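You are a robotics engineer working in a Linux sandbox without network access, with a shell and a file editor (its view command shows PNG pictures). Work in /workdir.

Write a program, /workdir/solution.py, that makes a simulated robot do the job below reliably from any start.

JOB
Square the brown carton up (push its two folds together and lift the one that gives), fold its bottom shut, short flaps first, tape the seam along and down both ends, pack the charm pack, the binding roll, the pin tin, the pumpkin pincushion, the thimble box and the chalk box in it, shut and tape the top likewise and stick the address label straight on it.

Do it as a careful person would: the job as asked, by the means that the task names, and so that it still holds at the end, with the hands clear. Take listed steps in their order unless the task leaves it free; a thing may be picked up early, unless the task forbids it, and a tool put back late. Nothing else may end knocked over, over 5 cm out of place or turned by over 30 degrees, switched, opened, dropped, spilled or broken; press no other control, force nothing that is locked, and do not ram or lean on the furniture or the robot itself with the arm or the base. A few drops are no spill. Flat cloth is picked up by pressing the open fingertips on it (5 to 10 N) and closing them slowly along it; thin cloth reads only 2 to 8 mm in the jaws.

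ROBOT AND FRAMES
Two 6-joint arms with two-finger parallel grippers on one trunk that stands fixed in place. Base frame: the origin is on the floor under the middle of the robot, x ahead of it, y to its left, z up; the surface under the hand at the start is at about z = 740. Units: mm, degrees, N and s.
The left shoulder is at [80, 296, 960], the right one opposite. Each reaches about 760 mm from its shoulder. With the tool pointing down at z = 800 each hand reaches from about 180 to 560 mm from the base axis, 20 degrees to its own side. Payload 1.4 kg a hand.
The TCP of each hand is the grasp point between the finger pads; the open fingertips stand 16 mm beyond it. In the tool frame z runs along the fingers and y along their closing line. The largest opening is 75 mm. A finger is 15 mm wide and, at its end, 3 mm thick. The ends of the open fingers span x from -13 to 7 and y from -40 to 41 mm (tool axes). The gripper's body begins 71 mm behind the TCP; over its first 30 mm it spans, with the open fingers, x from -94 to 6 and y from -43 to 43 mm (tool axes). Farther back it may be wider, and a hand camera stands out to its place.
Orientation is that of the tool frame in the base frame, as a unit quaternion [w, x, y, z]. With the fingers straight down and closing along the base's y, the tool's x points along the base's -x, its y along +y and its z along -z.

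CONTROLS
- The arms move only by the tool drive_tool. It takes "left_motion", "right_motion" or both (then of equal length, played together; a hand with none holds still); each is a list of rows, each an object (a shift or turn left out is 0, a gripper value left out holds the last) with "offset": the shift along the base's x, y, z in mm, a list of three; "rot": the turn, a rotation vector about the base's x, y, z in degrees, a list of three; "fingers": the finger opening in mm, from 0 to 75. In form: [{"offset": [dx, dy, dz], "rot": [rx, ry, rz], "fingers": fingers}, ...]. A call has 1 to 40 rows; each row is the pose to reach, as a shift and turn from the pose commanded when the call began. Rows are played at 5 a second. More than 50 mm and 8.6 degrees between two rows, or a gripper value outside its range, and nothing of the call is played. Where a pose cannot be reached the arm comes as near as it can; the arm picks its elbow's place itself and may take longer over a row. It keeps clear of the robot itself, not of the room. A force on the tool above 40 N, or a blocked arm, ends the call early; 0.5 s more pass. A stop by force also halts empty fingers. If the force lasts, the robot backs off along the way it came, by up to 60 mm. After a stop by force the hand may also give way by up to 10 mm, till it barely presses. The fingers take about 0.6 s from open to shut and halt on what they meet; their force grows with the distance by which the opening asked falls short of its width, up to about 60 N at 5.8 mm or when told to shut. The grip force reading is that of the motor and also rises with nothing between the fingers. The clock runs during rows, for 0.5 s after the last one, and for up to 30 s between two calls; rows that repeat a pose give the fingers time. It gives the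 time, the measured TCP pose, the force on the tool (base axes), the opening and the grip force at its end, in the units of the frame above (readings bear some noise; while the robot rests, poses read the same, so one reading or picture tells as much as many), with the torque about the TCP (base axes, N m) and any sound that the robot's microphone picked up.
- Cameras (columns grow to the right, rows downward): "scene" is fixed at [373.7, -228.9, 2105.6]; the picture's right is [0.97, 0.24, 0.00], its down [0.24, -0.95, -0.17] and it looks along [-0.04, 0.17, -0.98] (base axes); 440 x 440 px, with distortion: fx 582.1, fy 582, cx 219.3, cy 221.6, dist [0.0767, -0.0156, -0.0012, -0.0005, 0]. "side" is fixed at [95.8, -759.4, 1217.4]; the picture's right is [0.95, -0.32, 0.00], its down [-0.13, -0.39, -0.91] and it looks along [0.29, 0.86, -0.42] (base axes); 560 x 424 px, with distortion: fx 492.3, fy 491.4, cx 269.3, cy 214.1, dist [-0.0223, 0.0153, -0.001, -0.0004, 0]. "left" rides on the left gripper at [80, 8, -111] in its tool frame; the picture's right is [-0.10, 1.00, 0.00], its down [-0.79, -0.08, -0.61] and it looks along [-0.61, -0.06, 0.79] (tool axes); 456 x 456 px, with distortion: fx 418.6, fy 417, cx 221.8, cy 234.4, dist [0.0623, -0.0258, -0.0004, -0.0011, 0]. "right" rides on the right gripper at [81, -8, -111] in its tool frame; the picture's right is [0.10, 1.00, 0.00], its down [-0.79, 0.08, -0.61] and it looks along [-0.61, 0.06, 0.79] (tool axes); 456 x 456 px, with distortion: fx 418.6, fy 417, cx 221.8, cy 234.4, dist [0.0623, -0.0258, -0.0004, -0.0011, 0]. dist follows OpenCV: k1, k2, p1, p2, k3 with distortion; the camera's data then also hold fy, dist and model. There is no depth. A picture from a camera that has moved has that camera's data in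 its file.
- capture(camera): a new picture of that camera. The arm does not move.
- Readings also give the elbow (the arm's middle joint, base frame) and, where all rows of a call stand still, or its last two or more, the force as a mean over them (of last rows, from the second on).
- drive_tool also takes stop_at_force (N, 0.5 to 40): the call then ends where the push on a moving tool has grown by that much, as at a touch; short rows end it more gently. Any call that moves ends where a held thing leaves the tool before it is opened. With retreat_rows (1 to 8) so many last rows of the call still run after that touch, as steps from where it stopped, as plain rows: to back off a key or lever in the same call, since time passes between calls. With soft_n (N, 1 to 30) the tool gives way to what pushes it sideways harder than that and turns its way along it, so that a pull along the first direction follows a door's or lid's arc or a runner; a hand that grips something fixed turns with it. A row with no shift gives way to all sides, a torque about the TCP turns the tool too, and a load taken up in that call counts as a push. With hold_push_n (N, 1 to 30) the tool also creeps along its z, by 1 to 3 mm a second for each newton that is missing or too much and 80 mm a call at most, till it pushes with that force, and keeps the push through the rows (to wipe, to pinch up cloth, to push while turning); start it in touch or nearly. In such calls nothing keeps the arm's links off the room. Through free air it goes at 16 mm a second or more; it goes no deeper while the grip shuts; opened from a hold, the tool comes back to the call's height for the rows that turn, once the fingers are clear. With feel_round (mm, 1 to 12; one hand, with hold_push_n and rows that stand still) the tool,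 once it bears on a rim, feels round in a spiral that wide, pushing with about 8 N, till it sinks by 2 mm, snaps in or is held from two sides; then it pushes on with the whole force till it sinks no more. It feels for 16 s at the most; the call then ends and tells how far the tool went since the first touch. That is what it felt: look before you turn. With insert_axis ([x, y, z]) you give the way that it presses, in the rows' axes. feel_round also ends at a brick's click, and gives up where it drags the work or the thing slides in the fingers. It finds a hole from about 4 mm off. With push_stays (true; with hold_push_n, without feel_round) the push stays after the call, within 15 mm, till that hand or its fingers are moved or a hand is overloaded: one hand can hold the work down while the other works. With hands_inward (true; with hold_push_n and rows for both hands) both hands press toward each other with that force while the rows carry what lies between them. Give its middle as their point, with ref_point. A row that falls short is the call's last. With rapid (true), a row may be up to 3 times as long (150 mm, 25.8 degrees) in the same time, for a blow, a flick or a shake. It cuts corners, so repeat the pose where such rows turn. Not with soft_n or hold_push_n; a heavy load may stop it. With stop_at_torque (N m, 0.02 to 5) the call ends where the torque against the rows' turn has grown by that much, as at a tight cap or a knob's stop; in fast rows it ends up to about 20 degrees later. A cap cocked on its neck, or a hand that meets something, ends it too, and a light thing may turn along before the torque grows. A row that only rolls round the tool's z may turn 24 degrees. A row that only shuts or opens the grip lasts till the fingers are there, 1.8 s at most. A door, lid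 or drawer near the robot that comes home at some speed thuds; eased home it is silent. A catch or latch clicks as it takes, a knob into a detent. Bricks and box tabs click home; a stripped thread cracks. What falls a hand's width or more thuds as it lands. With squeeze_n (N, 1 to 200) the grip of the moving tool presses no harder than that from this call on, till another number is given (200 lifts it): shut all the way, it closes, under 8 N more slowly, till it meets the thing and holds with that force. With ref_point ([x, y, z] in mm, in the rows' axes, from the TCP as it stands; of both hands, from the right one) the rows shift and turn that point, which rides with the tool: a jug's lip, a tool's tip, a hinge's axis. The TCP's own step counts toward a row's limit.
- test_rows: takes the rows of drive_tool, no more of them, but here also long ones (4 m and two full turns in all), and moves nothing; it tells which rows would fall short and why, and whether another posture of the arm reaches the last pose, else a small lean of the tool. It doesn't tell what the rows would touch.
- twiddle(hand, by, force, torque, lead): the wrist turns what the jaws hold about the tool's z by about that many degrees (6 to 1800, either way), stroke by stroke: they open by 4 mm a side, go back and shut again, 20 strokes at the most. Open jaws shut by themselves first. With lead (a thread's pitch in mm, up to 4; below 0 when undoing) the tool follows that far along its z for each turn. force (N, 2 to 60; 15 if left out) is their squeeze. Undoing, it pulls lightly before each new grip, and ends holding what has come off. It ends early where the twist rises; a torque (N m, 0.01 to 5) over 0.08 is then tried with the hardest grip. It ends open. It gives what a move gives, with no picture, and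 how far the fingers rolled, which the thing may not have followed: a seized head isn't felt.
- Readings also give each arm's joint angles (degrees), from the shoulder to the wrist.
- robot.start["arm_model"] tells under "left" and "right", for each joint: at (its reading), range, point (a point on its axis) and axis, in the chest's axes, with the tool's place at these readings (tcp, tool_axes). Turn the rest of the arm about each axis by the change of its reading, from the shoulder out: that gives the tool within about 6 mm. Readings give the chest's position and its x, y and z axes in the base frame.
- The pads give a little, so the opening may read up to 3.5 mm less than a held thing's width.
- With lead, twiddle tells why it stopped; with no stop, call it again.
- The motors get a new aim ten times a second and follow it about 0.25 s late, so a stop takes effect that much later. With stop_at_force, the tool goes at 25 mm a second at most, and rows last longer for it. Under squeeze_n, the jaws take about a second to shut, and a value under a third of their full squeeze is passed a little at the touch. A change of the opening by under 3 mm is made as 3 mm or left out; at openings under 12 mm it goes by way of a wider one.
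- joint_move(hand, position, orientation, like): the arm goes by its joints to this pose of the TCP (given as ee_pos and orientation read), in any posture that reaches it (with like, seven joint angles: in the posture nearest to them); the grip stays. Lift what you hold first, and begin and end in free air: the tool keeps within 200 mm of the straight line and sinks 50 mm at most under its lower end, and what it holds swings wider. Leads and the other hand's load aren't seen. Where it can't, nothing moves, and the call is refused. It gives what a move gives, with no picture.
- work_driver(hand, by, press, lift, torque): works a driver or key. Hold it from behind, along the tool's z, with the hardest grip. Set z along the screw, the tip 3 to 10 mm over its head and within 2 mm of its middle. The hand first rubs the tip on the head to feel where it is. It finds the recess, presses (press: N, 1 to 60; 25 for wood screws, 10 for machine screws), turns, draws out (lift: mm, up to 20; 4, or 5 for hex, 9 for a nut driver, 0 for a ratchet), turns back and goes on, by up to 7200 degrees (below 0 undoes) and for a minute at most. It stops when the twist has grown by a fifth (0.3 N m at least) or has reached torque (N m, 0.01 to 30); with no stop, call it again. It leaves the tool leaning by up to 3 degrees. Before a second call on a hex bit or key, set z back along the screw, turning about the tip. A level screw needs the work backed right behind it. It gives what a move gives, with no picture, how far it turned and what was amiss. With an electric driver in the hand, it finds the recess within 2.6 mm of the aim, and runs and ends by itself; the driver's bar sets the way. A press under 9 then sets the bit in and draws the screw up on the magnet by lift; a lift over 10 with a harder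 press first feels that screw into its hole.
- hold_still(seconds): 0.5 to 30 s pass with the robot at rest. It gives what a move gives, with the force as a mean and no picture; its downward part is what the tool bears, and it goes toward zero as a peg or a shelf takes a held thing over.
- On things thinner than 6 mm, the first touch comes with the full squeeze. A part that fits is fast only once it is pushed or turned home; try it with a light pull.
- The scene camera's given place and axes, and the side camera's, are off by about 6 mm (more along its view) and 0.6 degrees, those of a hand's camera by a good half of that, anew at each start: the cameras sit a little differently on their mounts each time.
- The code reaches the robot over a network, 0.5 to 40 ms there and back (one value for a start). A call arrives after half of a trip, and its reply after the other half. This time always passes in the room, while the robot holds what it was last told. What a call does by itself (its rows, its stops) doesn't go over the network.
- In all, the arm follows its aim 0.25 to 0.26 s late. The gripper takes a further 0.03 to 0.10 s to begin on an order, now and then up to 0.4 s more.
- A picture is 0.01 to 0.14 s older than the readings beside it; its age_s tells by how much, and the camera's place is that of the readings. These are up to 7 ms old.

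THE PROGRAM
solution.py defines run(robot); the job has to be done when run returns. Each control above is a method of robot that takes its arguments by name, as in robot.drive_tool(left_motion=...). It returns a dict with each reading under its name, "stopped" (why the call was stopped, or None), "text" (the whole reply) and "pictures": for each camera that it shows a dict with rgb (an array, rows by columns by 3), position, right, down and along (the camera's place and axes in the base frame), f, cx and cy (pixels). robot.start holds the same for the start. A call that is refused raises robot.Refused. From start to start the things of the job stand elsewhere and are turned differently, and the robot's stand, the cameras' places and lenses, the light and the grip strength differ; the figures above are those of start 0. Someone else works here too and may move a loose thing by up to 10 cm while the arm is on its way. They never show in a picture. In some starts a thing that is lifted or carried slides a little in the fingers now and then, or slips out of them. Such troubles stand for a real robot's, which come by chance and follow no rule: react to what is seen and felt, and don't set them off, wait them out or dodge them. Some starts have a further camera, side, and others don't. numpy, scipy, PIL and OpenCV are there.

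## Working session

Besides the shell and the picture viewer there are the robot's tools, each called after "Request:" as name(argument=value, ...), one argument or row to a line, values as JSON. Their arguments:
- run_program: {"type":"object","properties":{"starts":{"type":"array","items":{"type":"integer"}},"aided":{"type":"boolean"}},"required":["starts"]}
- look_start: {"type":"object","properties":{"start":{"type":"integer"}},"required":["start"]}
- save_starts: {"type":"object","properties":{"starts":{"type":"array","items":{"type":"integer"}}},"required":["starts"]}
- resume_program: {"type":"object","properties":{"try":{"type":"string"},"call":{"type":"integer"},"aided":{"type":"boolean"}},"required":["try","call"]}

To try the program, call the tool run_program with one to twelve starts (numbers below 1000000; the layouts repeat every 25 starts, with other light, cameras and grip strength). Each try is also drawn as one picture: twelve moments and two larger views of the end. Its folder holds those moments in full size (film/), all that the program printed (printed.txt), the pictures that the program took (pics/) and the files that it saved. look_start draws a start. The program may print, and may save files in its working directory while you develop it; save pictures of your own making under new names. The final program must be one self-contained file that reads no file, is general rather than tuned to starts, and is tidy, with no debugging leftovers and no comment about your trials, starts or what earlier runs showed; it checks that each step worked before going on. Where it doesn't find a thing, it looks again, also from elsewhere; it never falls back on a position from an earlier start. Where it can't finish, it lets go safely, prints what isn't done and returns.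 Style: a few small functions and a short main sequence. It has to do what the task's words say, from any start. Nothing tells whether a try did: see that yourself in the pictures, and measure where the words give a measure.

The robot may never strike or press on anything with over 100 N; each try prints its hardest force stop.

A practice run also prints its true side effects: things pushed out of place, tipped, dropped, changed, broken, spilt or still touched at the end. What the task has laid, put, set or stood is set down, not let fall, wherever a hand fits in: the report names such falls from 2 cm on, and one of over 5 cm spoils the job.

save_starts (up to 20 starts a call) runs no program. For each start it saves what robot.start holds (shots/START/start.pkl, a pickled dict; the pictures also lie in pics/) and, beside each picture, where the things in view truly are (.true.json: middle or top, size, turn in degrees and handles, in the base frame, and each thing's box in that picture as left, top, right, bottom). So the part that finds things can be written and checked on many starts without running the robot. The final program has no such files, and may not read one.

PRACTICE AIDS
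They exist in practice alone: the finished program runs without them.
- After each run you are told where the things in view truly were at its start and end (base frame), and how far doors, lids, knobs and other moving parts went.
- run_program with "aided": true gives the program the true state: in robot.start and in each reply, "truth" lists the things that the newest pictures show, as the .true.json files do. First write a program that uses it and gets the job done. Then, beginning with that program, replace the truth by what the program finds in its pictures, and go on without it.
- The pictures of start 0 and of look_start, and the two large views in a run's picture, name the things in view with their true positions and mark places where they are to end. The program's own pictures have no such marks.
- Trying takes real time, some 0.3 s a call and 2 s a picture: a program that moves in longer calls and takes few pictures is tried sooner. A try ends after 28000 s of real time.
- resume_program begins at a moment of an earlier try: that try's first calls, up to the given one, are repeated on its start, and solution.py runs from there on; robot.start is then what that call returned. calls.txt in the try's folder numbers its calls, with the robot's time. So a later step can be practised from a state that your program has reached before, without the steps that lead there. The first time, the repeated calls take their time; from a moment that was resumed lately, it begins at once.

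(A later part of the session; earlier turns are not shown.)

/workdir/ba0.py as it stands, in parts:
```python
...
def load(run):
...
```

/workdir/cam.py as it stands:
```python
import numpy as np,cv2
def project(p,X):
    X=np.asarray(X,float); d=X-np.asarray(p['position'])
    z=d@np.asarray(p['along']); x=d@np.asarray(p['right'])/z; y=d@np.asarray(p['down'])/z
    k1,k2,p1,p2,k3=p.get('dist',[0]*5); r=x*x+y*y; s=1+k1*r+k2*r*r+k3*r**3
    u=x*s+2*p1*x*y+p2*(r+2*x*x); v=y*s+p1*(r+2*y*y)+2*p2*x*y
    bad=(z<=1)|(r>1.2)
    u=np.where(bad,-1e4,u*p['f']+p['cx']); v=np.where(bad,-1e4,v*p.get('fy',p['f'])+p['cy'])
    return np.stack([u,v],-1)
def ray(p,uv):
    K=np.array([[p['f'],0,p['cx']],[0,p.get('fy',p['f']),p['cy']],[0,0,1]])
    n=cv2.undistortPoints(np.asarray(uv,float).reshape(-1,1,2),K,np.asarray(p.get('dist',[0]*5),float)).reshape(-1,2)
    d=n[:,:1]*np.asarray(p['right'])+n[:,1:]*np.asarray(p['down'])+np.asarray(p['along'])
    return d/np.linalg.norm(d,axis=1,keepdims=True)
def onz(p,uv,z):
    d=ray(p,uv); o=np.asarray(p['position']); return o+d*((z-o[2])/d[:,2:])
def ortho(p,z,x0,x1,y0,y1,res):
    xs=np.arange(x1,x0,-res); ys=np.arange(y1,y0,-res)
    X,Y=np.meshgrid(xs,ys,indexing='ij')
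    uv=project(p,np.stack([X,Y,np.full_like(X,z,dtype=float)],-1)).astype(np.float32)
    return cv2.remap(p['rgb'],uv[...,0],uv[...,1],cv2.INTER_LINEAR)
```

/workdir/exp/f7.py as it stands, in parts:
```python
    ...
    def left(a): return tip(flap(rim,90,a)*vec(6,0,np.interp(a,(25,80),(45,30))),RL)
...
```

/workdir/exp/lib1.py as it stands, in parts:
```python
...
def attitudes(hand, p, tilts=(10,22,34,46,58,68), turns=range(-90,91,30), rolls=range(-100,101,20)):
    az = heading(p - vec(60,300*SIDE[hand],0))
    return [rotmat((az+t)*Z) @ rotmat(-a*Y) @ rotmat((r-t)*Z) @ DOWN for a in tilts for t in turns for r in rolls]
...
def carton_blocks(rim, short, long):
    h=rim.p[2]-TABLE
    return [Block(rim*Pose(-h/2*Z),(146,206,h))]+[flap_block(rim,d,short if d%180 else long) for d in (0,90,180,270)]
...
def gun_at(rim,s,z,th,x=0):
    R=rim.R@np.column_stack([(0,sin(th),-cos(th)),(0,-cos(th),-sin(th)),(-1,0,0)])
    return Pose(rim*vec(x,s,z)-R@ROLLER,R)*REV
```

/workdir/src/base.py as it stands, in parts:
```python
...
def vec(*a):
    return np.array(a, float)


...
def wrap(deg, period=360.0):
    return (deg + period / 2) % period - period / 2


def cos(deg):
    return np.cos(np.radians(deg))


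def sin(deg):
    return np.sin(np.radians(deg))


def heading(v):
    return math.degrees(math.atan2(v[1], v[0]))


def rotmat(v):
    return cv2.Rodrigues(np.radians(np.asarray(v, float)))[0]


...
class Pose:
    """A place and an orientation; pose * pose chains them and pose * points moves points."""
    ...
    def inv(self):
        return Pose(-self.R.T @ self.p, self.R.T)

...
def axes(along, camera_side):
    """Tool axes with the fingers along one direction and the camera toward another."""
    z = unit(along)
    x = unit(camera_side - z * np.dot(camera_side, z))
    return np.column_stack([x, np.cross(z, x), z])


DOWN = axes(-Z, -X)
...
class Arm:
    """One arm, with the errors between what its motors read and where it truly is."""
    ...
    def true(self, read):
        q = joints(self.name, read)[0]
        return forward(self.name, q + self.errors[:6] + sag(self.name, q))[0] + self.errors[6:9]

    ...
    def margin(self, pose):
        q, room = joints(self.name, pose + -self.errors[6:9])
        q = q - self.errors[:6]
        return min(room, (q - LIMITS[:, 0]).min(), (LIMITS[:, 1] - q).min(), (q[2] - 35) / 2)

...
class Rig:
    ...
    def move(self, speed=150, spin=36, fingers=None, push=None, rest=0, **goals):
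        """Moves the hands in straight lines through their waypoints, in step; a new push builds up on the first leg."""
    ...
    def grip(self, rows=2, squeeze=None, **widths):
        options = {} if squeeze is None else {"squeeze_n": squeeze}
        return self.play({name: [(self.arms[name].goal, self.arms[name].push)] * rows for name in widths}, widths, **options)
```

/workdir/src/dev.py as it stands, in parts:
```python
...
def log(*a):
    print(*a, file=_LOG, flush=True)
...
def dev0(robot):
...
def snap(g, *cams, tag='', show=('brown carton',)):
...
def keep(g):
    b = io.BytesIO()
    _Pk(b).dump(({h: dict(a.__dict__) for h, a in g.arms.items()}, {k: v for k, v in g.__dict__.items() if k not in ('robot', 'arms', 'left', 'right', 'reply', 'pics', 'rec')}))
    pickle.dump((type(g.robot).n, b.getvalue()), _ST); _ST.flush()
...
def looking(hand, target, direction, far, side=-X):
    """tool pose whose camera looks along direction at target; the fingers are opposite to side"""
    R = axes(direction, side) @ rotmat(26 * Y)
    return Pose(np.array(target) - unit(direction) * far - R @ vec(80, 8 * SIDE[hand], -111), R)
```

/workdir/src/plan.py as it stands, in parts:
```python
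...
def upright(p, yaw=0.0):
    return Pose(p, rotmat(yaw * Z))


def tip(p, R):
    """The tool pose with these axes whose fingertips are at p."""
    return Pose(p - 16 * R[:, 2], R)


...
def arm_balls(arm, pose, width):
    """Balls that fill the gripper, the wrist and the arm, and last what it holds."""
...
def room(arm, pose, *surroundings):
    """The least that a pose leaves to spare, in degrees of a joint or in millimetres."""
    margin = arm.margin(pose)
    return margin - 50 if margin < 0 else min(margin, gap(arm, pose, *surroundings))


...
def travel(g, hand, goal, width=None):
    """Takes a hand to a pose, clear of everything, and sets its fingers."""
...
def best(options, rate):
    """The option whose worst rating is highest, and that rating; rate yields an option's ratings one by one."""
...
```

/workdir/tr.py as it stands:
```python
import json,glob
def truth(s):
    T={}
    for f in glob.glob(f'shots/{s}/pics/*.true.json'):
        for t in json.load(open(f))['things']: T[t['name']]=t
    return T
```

```bash
cd /workdir; for f in u1 u5 u6 l1 ; do echo "#### $f"; cat exp/$f.py; done; ls runs | tail -5; cat runs/054*/calls.txt | tail -20; cat runs/054*/log.txt
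```

```text
#### u1
def run(robot):
    g = dev0(robot); r=g.right; r.point=vec(0,0,16)
    rim=true_rim(g); T=rim.R[:,1]; g.things={'carton':carton_blocks(rim,90,90)}
    gun1=upright((420,-400,769),62)
    travel(g,'right',gun1*REV+80*Z); g.move(right=gun1*REV+2*Z,speed=60); r.load=(0,0*Z); r.held=np.zeros((0,4)); g.move(right=gun1*REV+2*Z)
    g.grip(right=55); g.move(right=gun1*REV+100*Z)
    def spot(h,out,z,x=-10): return rim*vec(x,SIDE[h]*(103+out),z-172)
    disc=[Block(rim*Pose((-10,0,-60)),(250,206,300))]
    R={}
    for h in SIDE:
        R[h],v=best(attitudes(h,spot(h,0,80)),lambda R:(room(g.arms[h],tip(spot(h,0,z),R),0,[],disc) for z in(80,140))); log(h,v,R[h][:,2]@rim.R,R[h][:,0]@rim.R)
    def at(out,z): return {h:tip(spot(h,out,z),R[h]) for h in SIDE}
    for h in SIDE: travel(g,h,at(30,80)[h],0)
    g.lead(**way(at(10,80)),near=2); g.move(**at(3,80),speed=30)
    P={h:-SIDE[h]*4*T for h in SIDE}
    g.move(**at(3,80),push=P); snap(g,'side',tag='clamp')
    for z in(92,102,112,122,135):
        g.move(**at(3,z),push=P,speed=20,rest=3); snap(g,'side',tag='z%d'%z)
    for z in(110,95): g.move(**at(3,z),push=P,speed=20); snap(g,'side',tag='z%d'%z)
    g.move(**at(3,95)); g.move(**at(30,95)); snap(g,'side',tag='off')
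    keep(g)
#### u5
def run(robot):
    g = dev0(robot); B={h:g.arms[h].goal for h in SIDE}; P={h:g.arms[h].push*8/4 for h in SIDE}
    N=vec(cos(22),sin(22),0)
    def at(x,z,out=0): return {h:B[h]+((z-80)*Z+(x+10)*N-unit(P[h])*out) for h in SIDE}
    def st(tag):
        snap(g,'side',tag=tag)
    x0,z0=-10,80
    for (x,z),R,x1,z1 in(((-36,142),179,-20,109),((-42,108),151,-60,105)):
        g.move(**at(x0,z0)); g.move(**way(at(x0,z0,10),at(x,z,10),at(x,z)),speed=50)
        g.move(**at(x,z),push=P); st('clamp')
        g.move(**at(x1,R+9),push=P,speed=25,rest=2); st('up')
        g.move(**way(at(x1+10,R-3),at(x1+30,R*.93),at(x1+53,R*.86)),push=P,speed=25); st('over')
        x0,z0=x1+53,z1
        g.move(**at(x0,z0),push=P,speed=25); st('down')
    g.move(**at(x0,z0)); g.move(**at(x0,z0,40)); st('off')
    keep(g)
#### u6
def run(robot):
    g = dev0(robot); B={h:g.arms[h].goal for h in SIDE}; P={h:g.arms[h].push for h in SIDE}
    N=vec(cos(22),sin(22),0); T=np.cross(Z,N)
    def at(x,z,out=0,a=0): return {h:tip(B[h]*vec(0,0,16)+((z-109)*Z+(x-33)*N-unit(P[h])*out),rotmat(a*T)@B[h].R) for h in SIDE}
    def st(tag): snap(g,'side',tag=tag)
    x,z,R,x1=-12,92,123,-50
    g.move(**at(33,109)); g.move(**way(at(33,109,10),at(x,z,10,-5),at(x,z,0,-5)),speed=50)
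    g.move(**at(x,z,0,-5),push=P); st('clamp')
    g.move(**at(x1,R+12,0,-5),push=P,speed=25,rest=2); st('up')
    g.move(**at(x1,R+12,0,30),push=P,spin=15,rest=2); st('turned')
    g.move(**way(at(x1+10,R-3,0,30),at(x1+25,R*.9,0,30),at(x1+35,R*.8,0,30)),push=P,speed=25); st('over')
    g.move(**at(x1+35,80,0,30),push=P,speed=25); st('down')
    g.move(**at(x1+35,80,0,30)); g.move(**at(x1+35,80,40,30)); st('off')
    keep(g)
#### l1
def run(robot):
    g = dev0(robot); rim=upright((363,-86,912),22); T=rim.R[:,1]
    L=upright((531,205,815),0); g.things['feeder']=[Block(L*Pose((37,0,-38)),(120,120,75))]
    def st(tag): snap(g,'left','right',tag=tag,show=('address label',))
    travel(g,'right',looking('right',L*vec(-30,0,0),vec(.25,1,-.55),330,-Z))
    H=tip(vec(-30,0,0),rotmat(28*Y)@axes(X,-Y))
    log(joints('left',L*H))
    travel(g,'left',L*H+vec(-30,0,8),30); st('before')
    g.move(left=L*H,speed=40); g.lead(left=[L*H],near=1.5); g.grip(rows=4,left=0,squeeze=15); st('pinched')
    g.move(left=L*H+vec(-10,0,15),speed=20); st('peel')
    g.move(left=L*H+vec(-20,0,70),speed=30); st('up')
    M=rim*upright((-37,40,9),-90)*Pose(R=rotmat(-5*Y))
    travel(g,'right',looking('right',M.p,vec(.2,1,-.6),300,-Z))
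    g.move(left=L*H+vec(-60,0,170)); travel(g,'left',M*H+50*Z); st('over')
    g.move(left=M*H,speed=30); st('down')
    g.grip(left=8); st('open')
    g.move(left=M*H+40*T,speed=30); st('out')
    keep(g)
050_start0
051_start0
052_start0
053_start0
054_start0
237 458.3 s drive_tool
238 458.3 s capture
239 458.3 s capture
240 461.3 s drive_tool
241 461.3 s capture
242 461.3 s capture
243 463.8 s drive_tool
244 465.5 s drive_tool
245 468.5 s drive_tool
246 468.5 s capture
247 468.5 s capture
248 471.2 s drive_tool
249 471.2 s capture
250 471.3 s capture
251 472.6 s drive_tool
252 472.6 s capture
253 472.6 s capture
254 474.9 s drive_tool
255 475.0 s capture
256 475.0 s capture
(array([ 10.3,  32.9, 148. , -62.5,  99.1,  94.9]), np.float64(23.113147724734617))
#229 before l [457 205 830] e[0 0 0] F[0 0 2] w30 | r [453 48 929] e[-1 -3 2] F[-2 -1 0] w55 label[531 205 815] y-90 t0 RB=90
#236 pinched l [490 205 830] e[3 0 7] F[-1 0 0] w0 | r [453 48 929] e[-1 -2 2] F[0 -1 0] w55 label[535 204 822] y-91 t0
#239 peel l [476 205 836] e[0 0 -1] F[0 0 -3] w0 | r [453 48 929] e[-1 -2 2] F[-1 -1 0] w55 label[521 207 825] y-90 t9
#242 up l [466 205 891] e[-1 0 -2] F[-1 0 0] w0 | r [453 48 929] e[-1 -2 2] F[-1 0 0] w55 label[504 206 864] y-90 t35
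#247 over l [297 -20 973] e[0 1 -2] F[1 0 0] w0 | r [281 -189 1025] e[0 1 1] F[0 0 1] w55 label[313 -56 946] y-158 t31 RW=89
#250 down l [298 -24 930] e[1 -2 6] F[0 0 2] w0 | r [281 -189 1025] e[0 1 1] F[0 1 0] w55 label[315 -65 920] y-158 t2
#253 open l [299 -25 932] e[2 -3 7] F[1 0 1] w8 | r [281 -189 1025] e[0 1 1] F[0 0 1] w55 label[315 -65 919] y-158 t0
#256 out l [284 11 933] e[2 -4 8] F[1 0 1] w8 | r [280 -189 1025] e[0 1 1] F[1 1 0] w55 label[300 -29 925] y-158 t12
```

View /workdir/v/lay.png

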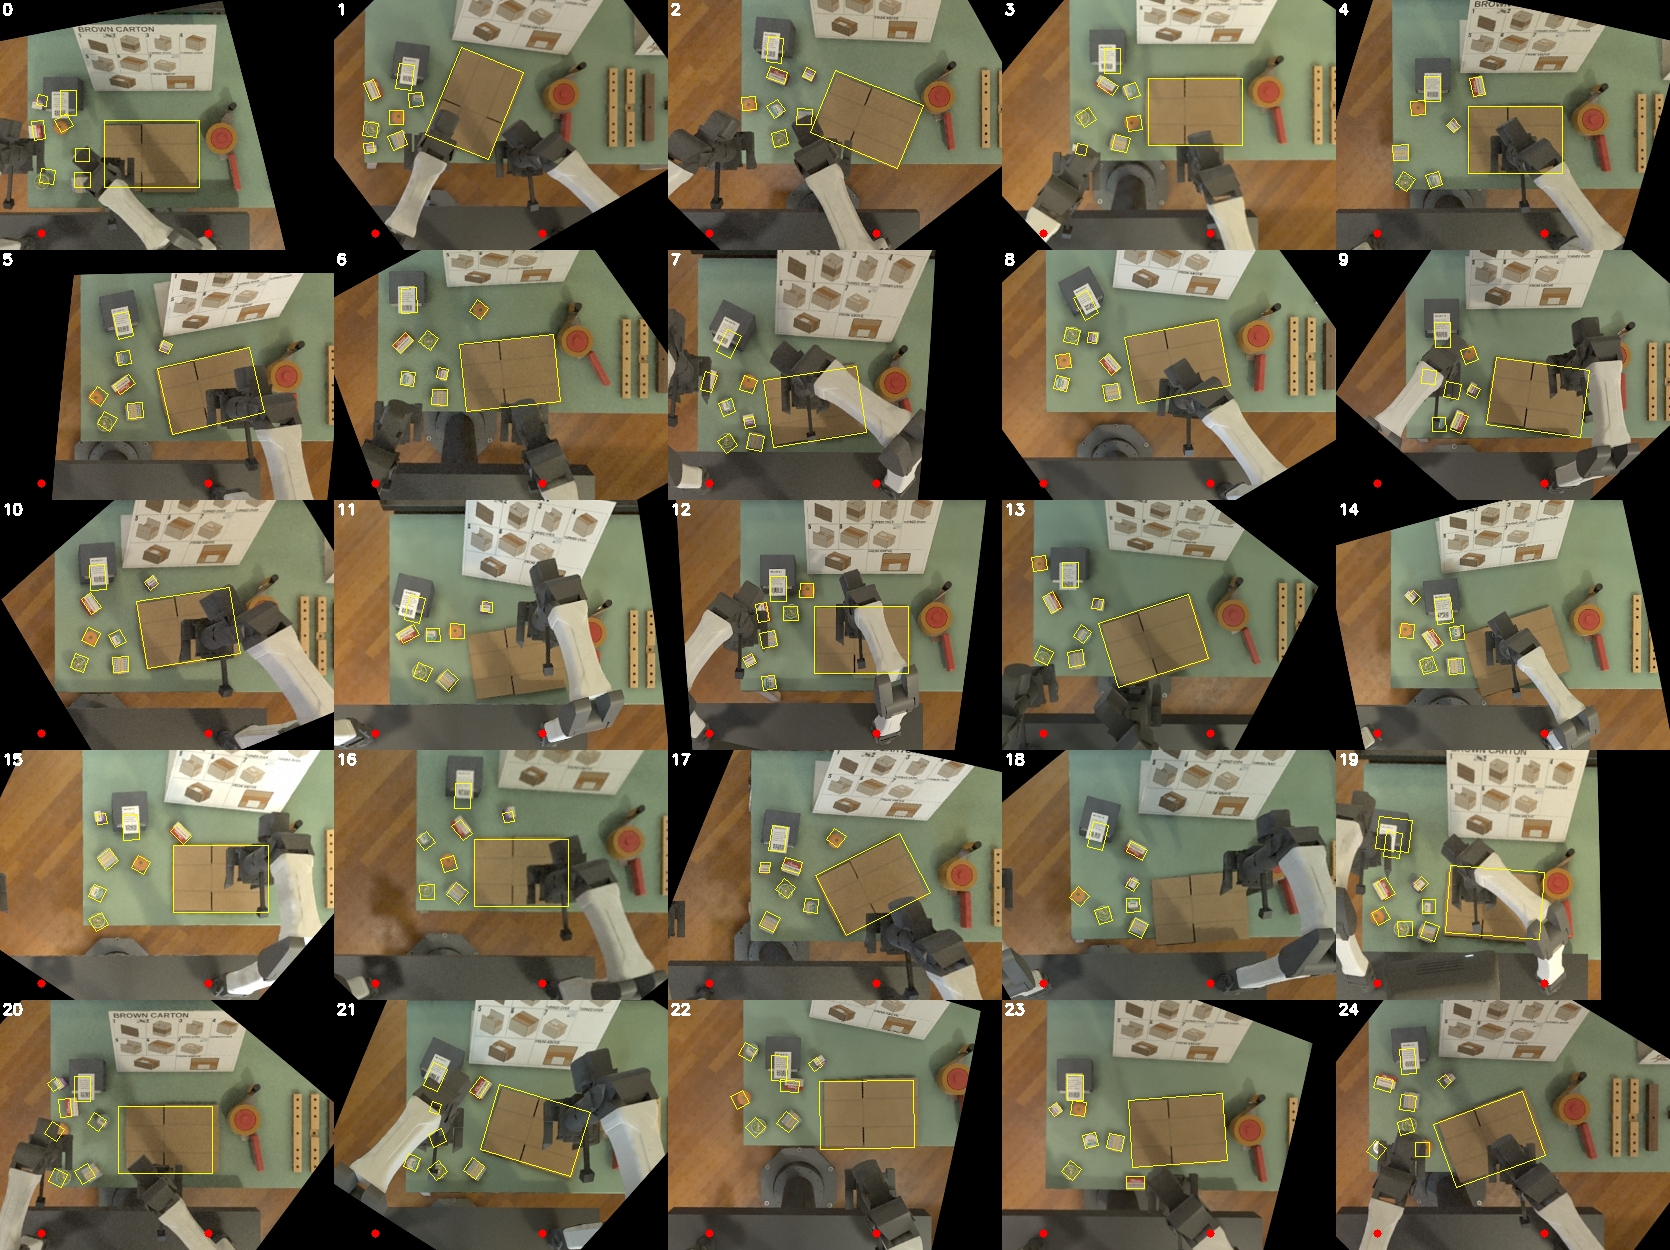

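```bash
cd /workdir; cat > exp/l2.py <<'E'
def run(robot):
    g = dev0(robot); rim=upright((363,-86,912),22); T=rim.R[:,1]
    def st(tag): snap(g,'side',tag=tag,show=('address label','brown carton'))
    H=tip(vec(-30,0,0),rotmat(28*Y)@axes(X,-Y))
    M=rim*upright((-37,40,9),-90)*Pose(R=rotmat(-5*Y))
    R=rim.R@rotmat(20*Z)@rotmat(-25*Y)@DOWN
    def on(s,z): return tip(rim*vec(-37,s,z),R)
    travel(g,'right',on(-15,40),0); g.move(right=on(-15,3),speed=60); g.move(right=on(-15,3),push=dict(right=-8*Z)); st('pressed')
    g.grip(left=8); st('open')
    g.move(left=M*H+20*T,speed=30); st('out20')
    g.move(left=M*H+45*T+5*Z,speed=30); st('out45'); snap(g,'left','right')
    g.move(right=on(35,3),push=dict(right=-8*Z),speed=30); st('wiped')
    g.move(right=on(35,3)); g.move(right=on(0,80)); st('off'); snap(g,'left','right')
    keep(g)
E
./mk exp/lib1.py exp/l2.py @054:250
```

```text
runs/054_start0
```

Request:
resume_program(
  try="054_start0",
  call=250,
  aided=true,
)

```text
start 0: the program ran to its end; ended at 489 s after 20 calls; force stops 0; side effects: order carton left bottom is still touched; order carton front bottom is still touched; picture: runs/055_start0/film.png
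truly, at the start (base frame, mm): brown carton middle [348.0, -25.0, 742.0], turned -90.0 degrees; charm pack middle [253.0, 155.0, 752.0], turned -90.0 degrees; brown carton inside top [303.0, -25.0, 813.0], turned -90.0 degrees; binding roll middle [266.0, 282.0, 759.0], turned 173.0 degrees; pin tin middle [343.0, 155.0, 750.0], turned -90.0 degrees; pumpkin pincushion middle [458.0, 222.0, 756.0], turned -61.0 degrees; thimble box middle [541.0, 300.0, 756.0], turned -100.0 degrees; chalk box middle [433.0, 312.0, 750.0], turned -172.0 degrees; address label middle [531.0, 205.0, 815.0], turned -90.0 degrees; brown carton left bottom flap middle [266.0, 5.0, 748.0], turned to 0.0 degrees (shut 90.0, open 0.0); brown carton front bottom flap middle [262.0, -25.0, 742.0], turned to 0.0 degrees (shut 90.0, open 0.0); brown carton left wall middle [348.0, 5.0, 748.0], turned to 2.0 degrees (shut 90.0, open 0.0); brown carton back bottom flap middle [262.0, -165.0, 751.0], turned to 0.0 degrees (shut 90.0, open 0.0); brown carton left top flap middle [430.0, 5.0, 748.0], turned to 0.0 degrees (shut 90.0, open 0.0); brown carton back wall middle [348.0, -165.0, 751.0], turned to 178.0 degrees (shut 90.0, open 0.0); brown carton front top flap middle [434.0, -25.0, 742.0], turned to 0.0 degrees (shut 90.0, open 0.0)
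truly, at the end (base frame, mm): brown carton middle [294.0, -94.0, 861.0], turned -68.0 degrees; charm pack middle [253.0, 161.0, 752.0], turned -90.0 degrees; brown carton inside top [360.0, -67.0, 906.0], turned -68.0 degrees; binding roll middle [266.0, 282.0, 759.0], turned 173.0 degrees; pin tin middle [343.0, 155.0, 750.0], turned -90.0 degrees; pumpkin pincushion middle [458.0, 222.0, 756.0], turned -61.0 degrees; thimble box middle [541.0, 300.0, 756.0], turned -100.0 degrees; chalk box middle [433.0, 312.0, 750.0], turned -172.0 degrees; address label middle [311.0, -44.0, 914.0], turned -158.0 degrees; brown carton left bottom flap middle [335.0, -6.0, 908.0], turned to 89.9 degrees (shut 90.0, open 0.0); brown carton left wall middle [322.0, 27.0, 861.0], turned to 89.6 degrees (shut 90.0, open 0.0); brown carton front bottom flap middle [327.0, -80.0, 912.0], turned to 90.3 degrees (shut 90.0, open 0.0); brown carton right bottom flap middle [386.0, -128.0, 908.0], turned to 89.9 degrees (shut 90.0, open 0.0); brown carton back bottom flap middle [394.0, -53.0, 912.0], turned to 90.0 degrees (shut 90.0, open 0.0); brown carton left top flap middle [322.0, 27.0, 779.0], turned to 1.2 degrees (shut 90.0, open 0.0); brown carton right wall middle [400.0, -161.0, 861.0], turned to 89.6 degrees (shut 90.0, open 0.0)
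truly, parts that move: brown carton left bottom flap turns from 90 (shut) to 0 (open) degrees: 0 at the start, 0 to 90 on the way, 89.9 at the end; brown carton front bottom flap turns from 90 (shut) to 0 (open) degrees: 0 at the start, 0 to 90.3 on the way, 90.3 at the end; brown carton left wall turns from 90 (shut) to 0 (open) degrees: 2 at the start, 2 to 89.6 on the way, 89.6 at the end; brown carton back bottom flap turns from 90 (shut) to 0 (open) degrees: 0 at the start, 0 to 90 on the way, 90 at the end; brown carton left top flap turns from 90 (shut) to 0 (open) degrees: 0 at the start, 0 to 1.2 on the way, 1.2 at the end; brown carton back wall turns from 90 (shut) to 0 (open) degrees: 178 at the start, 90.4 to 178 on the way, 90.4 at the end; brown carton front top flap turns from 90 (shut) to 0 (open) degrees: 0 at the start, 0 to 0 on the way, 0 at the end; brown carton back top flap turns from 90 (shut) to 0 (open) degrees: 1.2 at the start, 1.2 to 1.2 on the way, 1.2 at the end
```

```bash
cd /workdir; ./lg; ls runs/055*/pics; ./crop '*_side' 150 80 260 220 1.2 4 1
```

```text
runs/055_start0/
#255 pressed l [298 -24 930] e[1 -2 6] F[1 0 2] w0 | r [330 -118 934] e[1 0 5] F[0 -1 12] w0 carton[ 298 -113  861] y-68 t90 RB=89 RW=89
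#257 open l [299 -25 933] e[2 -3 8] F[0 0 1] w8 | r [330 -118 934] e[0 0 5] F[0 0 11] w0 
#259 out20 l [292 -7 932] e[2 -4 7] F[0 -1 0] w8 | r [330 -118 934] e[0 0 5] F[0 0 11] w0 label[315 -64 914] y-158 t2
#261 out45 l [281 19 929] e[0 -1 -1] F[2 -1 -1] w8 | r [330 -118 934] e[0 0 5] F[-1 0 10] w0 
#263  l [281 19 929] e[0 -1 -1] F[2 -1 -1] w8 | r [330 -118 934] e[0 0 5] F[-1 0 10] w0 
#265 wiped l [281 19 929] e[0 -1 -1] F[1 -1 -1] w8 | r [324 -96 934] e[13 -24 4] F[1 -6 11] w0 label[311 -45 914] y-158 t2 carton[294 -94 861] y-68 t90
#268 off l [280 19 928] e[0 -1 -1] F[0 0 0] w8 | r [324 -104 1003] e[0 0 -3] F[0 1 -1] w0 label[311 -44 914] y-158 t0 LB=89
#270  l [280 19 928] e[0 -1 -1] F[0 0 0] w8 | r [324 -104 1003] e[0 0 -3] F[0 1 -1] w0 
300_right.json
300_right.png
306_side.json
306_side.png
308_side.json
308_side.png
310_side.json
310_side.png
312_side.json
312_side.png
313_left.json
313_left.png
314_right.json
314_right.png
316_side.json
316_side.png
319_side.json
319_side.png
320_left.json
320_left.png
321_right.json
321_right.png
```

View /workdir/v/a.png

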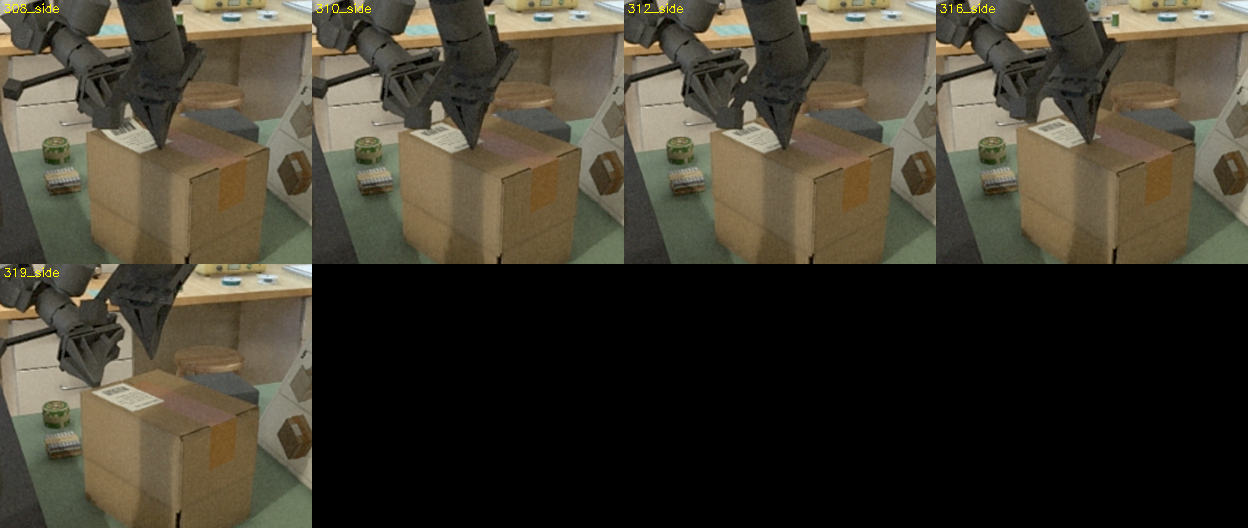

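```bash
cd /workdir
cat lay.py pl2.py; python3 -c "
import json;print(json.dumps(json.load(open('shots/1/pics/000_scene.true.json' if __import__('os').path.exists('shots/1/pics/000_scene.true.json') else __import__('glob').glob('shots/1/**/*scene*.true.json',recursive=True)[0])))[:3000])"; ls shots/1 shots/1/*/
```

```text
import pickle,numpy as np,cv2
from cam import *
from tr import *
o=[]
for s in range(25):
    p=pickle.load(open(f'shots/{s}/start.pkl','rb'))['pictures']['scene']
    r=3.6
    im=ortho(p,750,0,900,-750,450,r)[:,:,::-1].copy(); im=(255*(im/255)**.7).astype('uint8')
    T=truth(s)
    for n,t in T.items():
        if 'size' in t and 'centre' in t:
            c=np.array(t['centre'][:2]);a=np.radians(t['yaw']);u=np.array([np.cos(a),np.sin(a)]);v=np.array([-u[1],u[0]]);w,h=np.array(t['size'][:2])/2
            P=[c+u*i*w+v*j*h for i,j in((1,1),(1,-1),(-1,-1),(-1,1))]
            if n=='brown carton':P=[c+u*i+v*j*121 for i,j in((240,1),(240,-1),(-100,-1),(-100,1))]
            cv2.polylines(im,[np.array([[(450-q[1])/r,(900-q[0])/r] for q in P]).round().astype(int)],1,(0,255,255))
    for y in(300,-300):cv2.circle(im,(int((450-y)/r),int(840/r)),4,(0,0,255),-1)
    cv2.putText(im,str(s),(2,14),0,.5,(255,255,255),2);o.append(im)
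cv2.imwrite('v/a.png',np.vstack([np.hstack(o[i:i+5]) for i in range(0,25,5)]))
exec(open('src/base.py').read())
import itertools,functools
roller=vec(141,-50,0)
def gunpose(c,hd,s,z,gam):
    t=vec(cos(hd),sin(hd),0); u=-Z*cos(gam)-t*sin(gam); w=np.cross(Z,t); R=np.column_stack([u,np.cross(w,u),w])
    return Pose(vec(*c,z)+s*t-R@roller,R)
def m(h,c,hd,k,side,top):
    hold=Pose((-50 if side>0 else -85,-17,0),axes(vec(sin(k),0,-cos(k)),side*X))
    return min(joints(h,gunpose(c,hd,s,top+z,gam)*hold)[1] for s,z,gam in((-115,-45,-25),(-115,10,-15),(0,12,15),(112,12,45),(115,-50,55)))
H=range(0,360,20)
print(' '*24,' '.join('%6d'%h for h in H))
for h in('right','left'):
 for side in(1,-1):
  for c in((350,-30),(420,-60),(480,-60),(400,-160),(480,-160),(340,-270),(400,-270),(480,-270)):
    print('%5s %2d %14s'%(h,side,c),' '.join('%3d/%-2d'%b if b[0]>-5 else '     .' for hd in H for b in[max((round(min(m(h,c,hd,k,side,top) for top in(845,912))),k) for k in range(0,71,10))]))
{"time_s": 0.0, "things": [{"name": "brown carton", "centre": [464.0, -28.0, 742.0], "size": [200.0, 101.0, 4.0], "yaw": -22.0, "tilt": 0, "foot_top_z": [740.0, 743.0]}, {"name": "charm pack", "centre": [396.0, 222.0, 752.0], "size": [55.0, 55.0, 24.0], "yaw": -69.0, "tilt": 0, "foot_top_z": [740.0, 764.0], "box": [173, 318, 200, 350]}, {"name": "brown carton inside", "top": [447.0, -69.0, 813.0], "size": [188.0, 128.0], "yaw": -22.0}, {"name": "binding roll", "centre": [434.0, 320.0, 759.0], "size": [52.0, 51.0, 38.0], "yaw": -98.0, "tilt": 0, "foot_top_z": [740.0, 778.0], "box": [134, 345, 159, 371]}, {"name": "pin tin", "centre": [542.0, 158.0, 750.0], "size": [50.0, 48.0, 21.0], "yaw": 95.0, "tilt": 0, "foot_top_z": [740.0, 761.0], "box": [146, 264, 167, 286]}, {"name": "pumpkin pincushion", "centre":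 [478.0, 228.0, 756.0], "size": [51.0, 50.0, 32.0], "yaw": -90.0, "tilt": 0, "foot_top_z": [740.0, 772.0], "box": [147, 302, 170, 325]}, {"name": "thimble box", "centre": [369.0, 325.0, 756.0], "size": [36.0, 36.0, 32.0], "yaw": -84.0, "tilt": 0, "foot_top_z": [740.0, 772.0], "box": [157, 366, 180, 389]}, {"name": "chalk box", "centre": [578.0, 315.0, 750.0], "size": [66.0, 42.0, 20.0], "yaw": -157.0, "tilt": 0, "foot_top_z": [740.0, 760.0], "box": [84, 305, 118, 331]}, {"name": "address label", "centre": [625.0, 195.0, 815.0], "size": [56.0, 90.0, 0.0], "yaw": -98.0, "tilt": 0, "foot_top_z": [814.0, 816.0], "box": [93, 238, 138, 281]}, {"name": "brown carton left bottom flap", "centre": [405.0, -93.0, 748.0], "handles": [[415.0, -126.0, 749.0]], "moves": "turns", "axis": [0.93, -0.37, 0.03], "pivot": [418.0, -60.0, 748.0], "now": 0.0, "shut_open": [90.0, 0.0], "box": [238, 201, 291, 259]}, {"name": "brown carton front bottom flap", "centre": [431.0, -108.0, 742.0], "handles": [[391.0, -121.0, 742.0]], "moves": "turns", "axis": [-0.93, 0.38, 0.0], "pivot": [445.0, -75.0, 742.0], "now": 0.0, "shut_open": [90.0, 0.0], "box": [239, 199, 292, 258]}, {"name": "brown carton left wall", "centre": [436.0, -16.0, 748.0], "moves": "turns", "axis": [-0.38, -0.93, 0.0], "pivot": [501.0, -43.0, 749.0], "now": 2.0, "shut_open": [90.0, 0.0], "box": [205, 214, 268, 273]}, {"name": "brown carton left top flap", "centre": [467.0, 60.0, 748.0], "handles": [[477.0, 85.0, 748.0]], "moves": "turns", "axis": [-0.93, 0.37, -0.03], "pivot": [453.0, 27.0, 748.0], "now": 0.0, "shut_open": [90.0, 0.0], "box": [180, 233, 211, 258]}, {"name": "brown carton front top flap", "centre": [496.0, 52.0, 742.0], "handles": [[506.0, 78.0, 742.0]], "moves": "turns", "axis": [0.93, -0.38, 0.0], "pivot": [483.0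, 19.0, 742.0], "now": 0.0, "shut_open": [90.0, 0.0], "box": [168, 230, 203, 287]}, {"name": "brown carton back bottom flap", "centre": [561.0, -160.0, 751.0], "handles": [[581.0, -197.0, 751.0]], "moves": "turns", "axis": [0.93, -0.38, 0.0], "pivot": [574.0, -127.0, 751.0], "now": 0.0, "shut_open": [90.0, 0.0], "box": [200, 139, 263, 212]}, {"name": "brown carton back wall", "cent
shots/1:
pics
start.pkl

shots/1/pics/:
000_left.json
000_left.png
000_left.true.json
000_right.json
000_right.png
000_right.true.json
000_scene.json
000_scene.png
000_scene.true.json
000_side.json
000_side.png
000_side.true.json
```

```bash
cd /workdir; cat tr.py cam.py; cat > lay2.py <<'E'
import pickle,numpy as np,cv2
from cam import *
from tr import *
L={}
for s in range(25):
    p=pickle.load(open(f'shots/{s}/start.pkl','rb'))['pictures']['scene']
    im=ortho(p,740,0,1100,-900,600,2).astype(float)
    gr=(im[...,1]>im[...,0]*1.05)&(im[...,1]>im[...,2]*1.1)&(im[...,1]>40)
    gr=cv2.morphologyEx(gr.astype('uint8'),cv2.MORPH_OPEN,np.ones((3,9)))
    r=np.where(gr.sum(1)>40)[0]; c=np.where(gr.sum(0)>40)[0]
    T=truth(s); t=T.get('brown carton')
    o='%2d edge %d left %d'%(s,1100-2*r.max(),600-2*c.min())
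    if t:
        a=np.radians(t['yaw']); m=np.array(t['centre'][:2])+70*np.array([np.cos(a),np.sin(a)])
        o+=' flat %s turn %d'%(m.round(),t['yaw']+90)
    for n,t in T.items():
        if 'carton' not in n and n.split()[-1] not in('pack','roll','tin','pincushion','box'): o+=' %s %s %s'%(n.split()[-1],[int(v) for v in t.get('centre',t.get('top'))[:2]],t.get('yaw'))
    print(o)
E
python3 lay2.py
```

```text
import json,glob
def truth(s):
    T={}
    for f in glob.glob(f'shots/{s}/pics/*.true.json'):
        for t in json.load(open(f))['things']: T[t['name']]=t
    return T
import numpy as np,cv2
def project(p,X):
    X=np.asarray(X,float); d=X-np.asarray(p['position'])
    z=d@np.asarray(p['along']); x=d@np.asarray(p['right'])/z; y=d@np.asarray(p['down'])/z
    k1,k2,p1,p2,k3=p.get('dist',[0]*5); r=x*x+y*y; s=1+k1*r+k2*r*r+k3*r**3
    u=x*s+2*p1*x*y+p2*(r+2*x*x); v=y*s+p1*(r+2*y*y)+2*p2*x*y
    bad=(z<=1)|(r>1.2)
    u=np.where(bad,-1e4,u*p['f']+p['cx']); v=np.where(bad,-1e4,v*p.get('fy',p['f'])+p['cy'])
    return np.stack([u,v],-1)
def ray(p,uv):
    K=np.array([[p['f'],0,p['cx']],[0,p.get('fy',p['f']),p['cy']],[0,0,1]])
    n=cv2.undistortPoints(np.asarray(uv,float).reshape(-1,1,2),K,np.asarray(p.get('dist',[0]*5),float)).reshape(-1,2)
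    d=n[:,:1]*np.asarray(p['right'])+n[:,1:]*np.asarray(p['down'])+np.asarray(p['along'])
    return d/np.linalg.norm(d,axis=1,keepdims=True)
def onz(p,uv,z):
    d=ray(p,uv); o=np.asarray(p['position']); return o+d*((z-o[2])/d[:,2:])
def ortho(p,z,x0,x1,y0,y1,res):
    xs=np.arange(x1,x0,-res); ys=np.arange(y1,y0,-res)
    X,Y=np.meshgrid(xs,ys,indexing='ij')
    uv=project(p,np.stack([X,Y,np.full_like(X,z,dtype=float)],-1)).astype(np.float32)
    return cv2.remap(p['rgb'],uv[...,0],uv[...,1],cv2.INTER_LINEAR)
 0 edge 154 left 354 flat [348. -95.] turn 0 label [531, 205] -90.0
 1 edge 314 left 338 flat [529. -54.] turn 68 label [625, 195] -98.0
 2 edge 316 left 188 flat [ 472. -264.] turn -22 label [722, 67] -95.0
 3 edge 320 left 208 flat [ 498. -245.] turn 0 label [681, 55] -90.0
 4 edge 218 left 248 flat [ 398. -195.] turn 0 label [581, 105] -90.0
 5 edge 214 left 160 flat [ 395. -308.] turn 13 label [631, 7] -78.0
 6 edge 314 left 294 flat [ 459. -182.] turn 6 label [720, 181] -89.0
 7 edge 176 left 344 flat [338. -77.] turn 9 label [564, 233] -117.0
 8 edge 322 left 292 flat [ 501. -180.] turn 11 label [702, 149] -62.0
 9 edge 228 left 200 flat [ 370. -276.] turn -8 label [596, 68] -89.0
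10 edge 214 left 252 flat [ 442. -227.] turn 9 label [622, 100] -86.0
11 edge 166 left 252 label [509, 161] -104.0
12 edge 218 left 190 flat [ 398. -245.] turn 0 label [581, 55] -90.0
13 edge 264 left 338 flat [395. -94.] turn 18 label [631, 205] -90.0
14 edge 224 left 254 label [502, 63] -84.0
15 edge 274 left 152 flat [ 438. -344.] turn 0 label [623, -19] -87.0
16 edge 318 left 152 flat [ 459. -224.] turn 0 label [736, -13] -92.0
17 edge 212 left 152 flat [ 418. -286.] turn 27 label [583, 55] -97.0
18 edge 224 left 208 label [592, 107] -105.0
19 edge 170 left 356 flat [ 352. -120.] turn -4 label [560, 246] -97.0 feeder [597, 242] -97.0
20 edge 226 left 270 flat [ 398. -145.] turn 0 label [581, 155] -90.0
21 edge 208 left 190 flat [ 431. -272.] turn -17 label [624, 86] -115.0
22 edge 378 left 180 flat [ 489. -264.] turn 1 label [655, 51] -91.0
23 edge 216 left 290 flat [ 432. -181.] turn 4 label [586, 187] -89.0
24 edge 280 left 332 flat [ 399. -101.] turn 20 label [681, 193] -86.0
```

```bash
cd /workdir; cat > pl4.py <<'E'
exec(open('src/base.py').read()+open('src/plan.py').read()+open('exp/lib1.py').read())
import sys
np.set_printoptions(precision=2,suppress=True)
L,Rr=Arm('left'),Arm('right')
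B=[(u,-17,0,18) for u in(-140,-110)]+[(34+38*cos(a),10+38*sin(a),0,30) for a in range(0,360,60)]+[(100,-30,0,30),(135,-42,0,28)]
def gun(rim,s,z,th,G):
    return gun_at(rim,s,z,th)*REV.inv()*G
def rate(c,h,beta,top):
    rim=upright((*c,top),h-90); G=Pose((-52,-17,0),axes(vec(sin(beta),0,-cos(beta)),X))
    Rr.held=np.array([[*(G.inv()*vec(*b[:3])),b[3]] for b in B])
    P=[gun(rim,*a,G) for a in((-113,-42,0),(-95,14,0),(10,14,0),(90,14,-30),(113,-20,-55),(113,-50,-55),(116,-60,-35))]
    m=min(Rr.margin(p) for p in P)
    if m<0: return '%3d        '%m
    O=[arm_balls(Rr,p,22) for p in P[2:]]; O=(np.vstack([o[0] for o in O]),np.concatenate([o[1] for o in O]))
    bl=carton_blocks(rim,90,90)
    opts=[tip(rim*vec(55,s,3),R) for s in(70,) for R in attitudes('left',rim.p,tilts=(22,34,46,58,68),turns=range(-90,31,15),rolls=range(-100,101,25))]
    o,r=best(opts,lambda p:[room(L,p,0,[],bl,O)])
    return '%3d %3d %3d'%(m,r,wrap(heading(o.R[:,2])-h-180))
H=range(100,161,10)
print(' '*22,'|'.join('%11d'%h for h in H))
for c in((340,-100),(400,-170),(490,-150),(490,-250)):
  for beta in(0,25):
    for top in(912,847): print('%12s %2d %d'%(c,beta,top),'|'.join(rate(c,h,beta,top) for h in H),flush=True)
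E
time python3 pl4.py
```

```text
                               100|        110|        120|        130|        140|        150|        160
 (340, -100)  0 912  16  -9 -35| 18  12 -30| 23  18 -40| 24  18 -65| 17  18 -45| 10  19 -85|  0  19 -95
 (340, -100)  0 847   2  10 -35|  6  18 -45| 12  19 -55|  6  18 -65|  0        | -9        |-21        
 (340, -100) 25 912 -32        |  9 -28 -45| 14  17 -40| 16  18 -65| 20  18 -45| 23  19 -85| 22  19 -95
 (340, -100) 25 847 -11        | 12 -41 -60| 14  15 -55| 16  18 -65| 20  18 -45| 23  19 -85| 14  19 -95
 (400, -170)  0 912  23 -23 -19| 27  -3 -29| 23  18 -39| 15  18 -49|  6  18 -44| -2        | -3        
 (400, -170)  0 847  12  -8 -19| 12  15 -29|  4  18 -39| -3        |-12        |-30        |-55        
 (400, -170) 25 912  14 -38  10| 16 -15 -29| 20  18 -39| 24  18 -49| 23  18 -44| 17  19 -69|  6  18 -94
 (400, -170) 25 847  14 -33 -19| 16  -6 -44| 20  18 -39| 24  18 -49| 20  18 -44|  8  19 -84| -1        
 (490, -150)  0 912  32 -30   3| 32 -25 -21| 26  -1 -31| 23  18 -41| 15  18 -51|  4  19 -46| -1        
 (490, -150)  0 847  27 -27 -11| 19 -12 -21| 11  11 -31|  3  18 -41| -5        |-14        |-26        
 (490, -150) 25 912  10 -49  48| 24 -38 -21| 23  -1 -31| 18  18 -41|  9  18 -51| -8        |-39        
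 (490, -150) 25 847  15 -44   3| 24 -35 -21| 30   8 -31| 26  18 -41| 20  18 -51| 11  19 -46| -8        
 (490, -250)  0 912  29 -36  13| 24 -29 -11| 21   5 -36|  9  15 -31|  0        | -4        | -4        
 (490, -250)  0 847  15 -36  28|  7 -27 -11| -1        | -9        |-22        |-50        |-50        
 (490, -250) 25 912  24 -48  13| 25 -29 -11| 19   5 -36| 11  15 -31| -3        |-34        |-73        
 (490, -250) 25 847  24 -47  13| 30 -31 -11| 27   6 -21| 20  15 -31|  6  18 -41| -4        |-38        
real	0m9.286s
user	0m8.875s
sys	0m0.161s
```

```bash
cd /workdir; cat > exp/t10.py <<'E'
def run(robot):
    g = dev0(robot); rim=g.rim; T=rim.R[:,1]; r=g.right
    def st(tag,pic=0):
        (snap(g,'side',tag=tag) if pic else 0); log(tag,rim.inv()*(r.pose*r.point),np.round(r.force@rim.R))
    B=[(u,-17,0,18) for u in(-140,-110)]+[(34+38*cos(a),10+38*sin(a),0,30) for a in range(0,360,60)]+[(100,-30,0,30),(135,-42,0,28)]
    r.held=np.array([[*(REV.inv()*vec(*b[:3])),b[3]] for b in B])
    g.move(right=[gun_at(rim,-120,-42,0)],speed=60)
    g.move(right=gun_at(rim,-113,-42,0),push=dict(right=4.5*T),rest=2); st('start')
    g.move(right=gun_at(rim,-113,0,0),push=dict(right=4.5*T),speed=30); st('up')
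    g.move(right=[gun_at(rim,-108,12,0),gun_at(rim,-92,14,0)],speed=40); st('corner')
    g.move(right=gun_at(rim,-92,14,0),push=dict(right=-6*Z),speed=40)
    g.move(right=gun_at(rim,-10,14,0),push=dict(right=-6*Z),speed=40); st('mid',1)
    g.move(left=g.left.goal); g.move(left=[g.left.goal+30*Z]); st('free',1)
    P=[gun_at(rim,*a) for a in((10,14,0),(90,14,-30),(113,-20,-55),(113,-50,-55),(116,-60,-35))]
    O=[arm_balls(r,p,22) for p in P]; O=(np.vstack([o[0] for o in O]),np.concatenate([o[1] for o in O]))
    bl=carton_blocks(rim,90,90); g.things={'carton':bl}
    o,v=best([tip(rim*vec(56,s,3),R) for s in(40,70) for R in attitudes('left',rim.p,tilts=(22,34,46,58,68),turns=range(-90,31,15),rolls=range(-100,101,25))],lambda p:[room(g.left,p,0,[],bl,O)])
    log(v,rim.inv()*(o*vec(0,0,16)),o.R[:,2]@rim.R,o.R[:,0]@rim.R)
    travel(g,'left',o+25*Z,0); g.move(left=o,speed=40); g.move(left=o,push=dict(left=-16*Z)); st('held',1)
    g.move(right=gun_at(rim,92,14,-30),push=dict(right=-6*Z),speed=40,spin=20); st('end',1)
    g.move(right=gun_at(rim,92,14,-30))
    g.move(right=[gun_at(rim,110,14,-40),gun_at(rim,118,4,-55),gun_at(rim,115,-9,-55)],speed=40,spin=20); st('corner',1)
    g.move(right=gun_at(rim,115,-9,-55),left=o,push=dict(right=-5.5*T,left=-16*Z+3*T),rest=2); st('wall',1)
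    g.move(right=gun_at(rim,115,-50,-55),push=dict(right=-5.5*T),speed=30); st('down',1)
    for th in(-45,-35,-25,-15):
        g.move(right=gun_at(rim,115,-55,th),push=dict(right=-5.5*T),speed=40); ok='snap' in g.reply['text']; st('cut%d'%th)
        if ok: break
    g.move(right=gun_at(rim,115,-55,th),left=o,push=dict(left=-10*Z))
    g.move(right=[gun_at(rim,135,-50,th),gun_at(rim,135,50,th)],speed=60); st('off',1)
    g.move(right=[gun_at(rim,-220,50,0)],speed=100); g.move(left=o); g.move(left=o+40*Z); snap(g,'side')
    travel(g,'left',looking('left',rim*vec(0,100,-20),-T-.8*Z+.4*X,260,-Z)); snap(g,'left')
    keep(g)
E
./mk exp/lib1.py exp/t10.py @041:174
```

```text
runs/041_start0
```

Request:
resume_program(
  try="041_start0",
  call=174,
  aided=true,
)

```text
start 0: the program ran to its end; ended at 399 s after 37 calls; force stops 0; side effects: order gun is still touched; picture: runs/056_start0/film.png
truly, at the start (base frame, mm): brown carton middle [348.0, -25.0, 742.0], turned -90.0 degrees; charm pack middle [253.0, 155.0, 752.0], turned -90.0 degrees; brown carton inside top [303.0, -25.0, 813.0], turned -90.0 degrees; binding roll middle [266.0, 282.0, 759.0], turned 173.0 degrees; pin tin middle [343.0, 155.0, 750.0], turned -90.0 degrees; pumpkin pincushion middle [458.0, 222.0, 756.0], turned -61.0 degrees; thimble box middle [541.0, 300.0, 756.0], turned -100.0 degrees; chalk box middle [433.0, 312.0, 750.0], turned -172.0 degrees; address label middle [531.0, 205.0, 815.0], turned -90.0 degrees; brown carton left bottom flap middle [266.0, 5.0, 748.0], turned to 0.0 degrees (shut 90.0, open 0.0); brown carton front bottom flap middle [262.0, -25.0, 742.0], turned to 0.0 degrees (shut 90.0, open 0.0); brown carton left wall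 middle [348.0, 5.0, 748.0], turned to 2.0 degrees (shut 90.0, open 0.0); brown carton back bottom flap middle [262.0, -165.0, 751.0], turned to 0.0 degrees (shut 90.0, open 0.0); brown carton left top flap middle [430.0, 5.0, 748.0], turned to 0.0 degrees (shut 90.0, open 0.0); brown carton back wall middle [348.0, -165.0, 751.0], turned to 178.0 degrees (shut 90.0, open 0.0); brown carton front top flap middle [434.0, -25.0, 742.0], turned to 0.0 degrees (shut 90.0, open 0.0)
truly, at the end (base frame, mm): brown carton middle [291.0, -106.0, 861.0], turned -68.0 degrees; charm pack middle [253.0, 161.0, 752.0], turned -90.0 degrees; brown carton inside top [358.0, -79.0, 906.0], turned -68.0 degrees; binding roll middle [266.0, 282.0, 759.0], turned 173.0 degrees; pin tin middle [343.0, 155.0, 750.0], turned -90.0 degrees; pumpkin pincushion middle [458.0, 222.0, 756.0], turned -61.0 degrees; thimble box middle [541.0, 300.0, 756.0], turned -100.0 degrees; chalk box middle [433.0, 312.0, 750.0], turned -172.0 degrees; address label middle [531.0, 205.0, 815.0], turned -90.0 degrees; red tape gun middle [452.0, -329.0, 1103.0], turned 25.0 degrees; brown carton left bottom flap middle [334.0, -18.0, 908.0], turned to 89.9 degrees (shut 90.0, open 0.0); brown carton left wall middle [321.0, 15.0, 861.0], turned to 89.7 degrees (shut 90.0, open 0.0); brown carton front bottom flap middle [324.0, -92.0, 912.0], turned to 90.2 degrees (shut 90.0, open 0.0); brown carton back bottom flap middle [392.0, -66.0, 912.0], turned to 89.9 degrees (shut 90.0, open 0.0); brown carton left top flap middle [321.0, 15.0, 779.0], turned to 1.2 degrees (shut 90.0, open 0.0); brown carton back wall middle [425.0, -53.0, 861.0], turned to 90.3 degrees (shut 90.0, open 0.0)
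truly, parts that move: brown carton left bottom flap turns from 90 (shut) to 0 (open) degrees: 0 at the start, 0 to 90 on the way, 89.9 at the end; brown carton front bottom flap turns from 90 (shut) to 0 (open) degrees: 0 at the start, 0 to 90.4 on the way, 90.2 at the end; brown carton left wall turns from 90 (shut) to 0 (open) degrees: 2 at the start, 2 to 89.7 on the way, 89.7 at the end; brown carton back bottom flap turns from 90 (shut) to 0 (open) degrees: 0 at the start, 0 to 89.9 on the way, 89.9 at the end; brown carton left top flap turns from 90 (shut) to 0 (open) degrees: 0 at the start, 0 to 1.2 on the way, 1.2 at the end; brown carton back wall turns from 90 (shut) to 0 (open) degrees: 178 at the start, 90.3 to 178 on the way, 90.3 at the end; brown carton front top flap turns from 90 (shut) to 0 (open) degrees: 0 at the start, 0 to 0 on the way, 0 at the end; brown carton right bottom flap turns from 90 (shut) to 0 (open) degrees: 90 at the start, 89.9 to 90 on the way, 89.9 at the end
```

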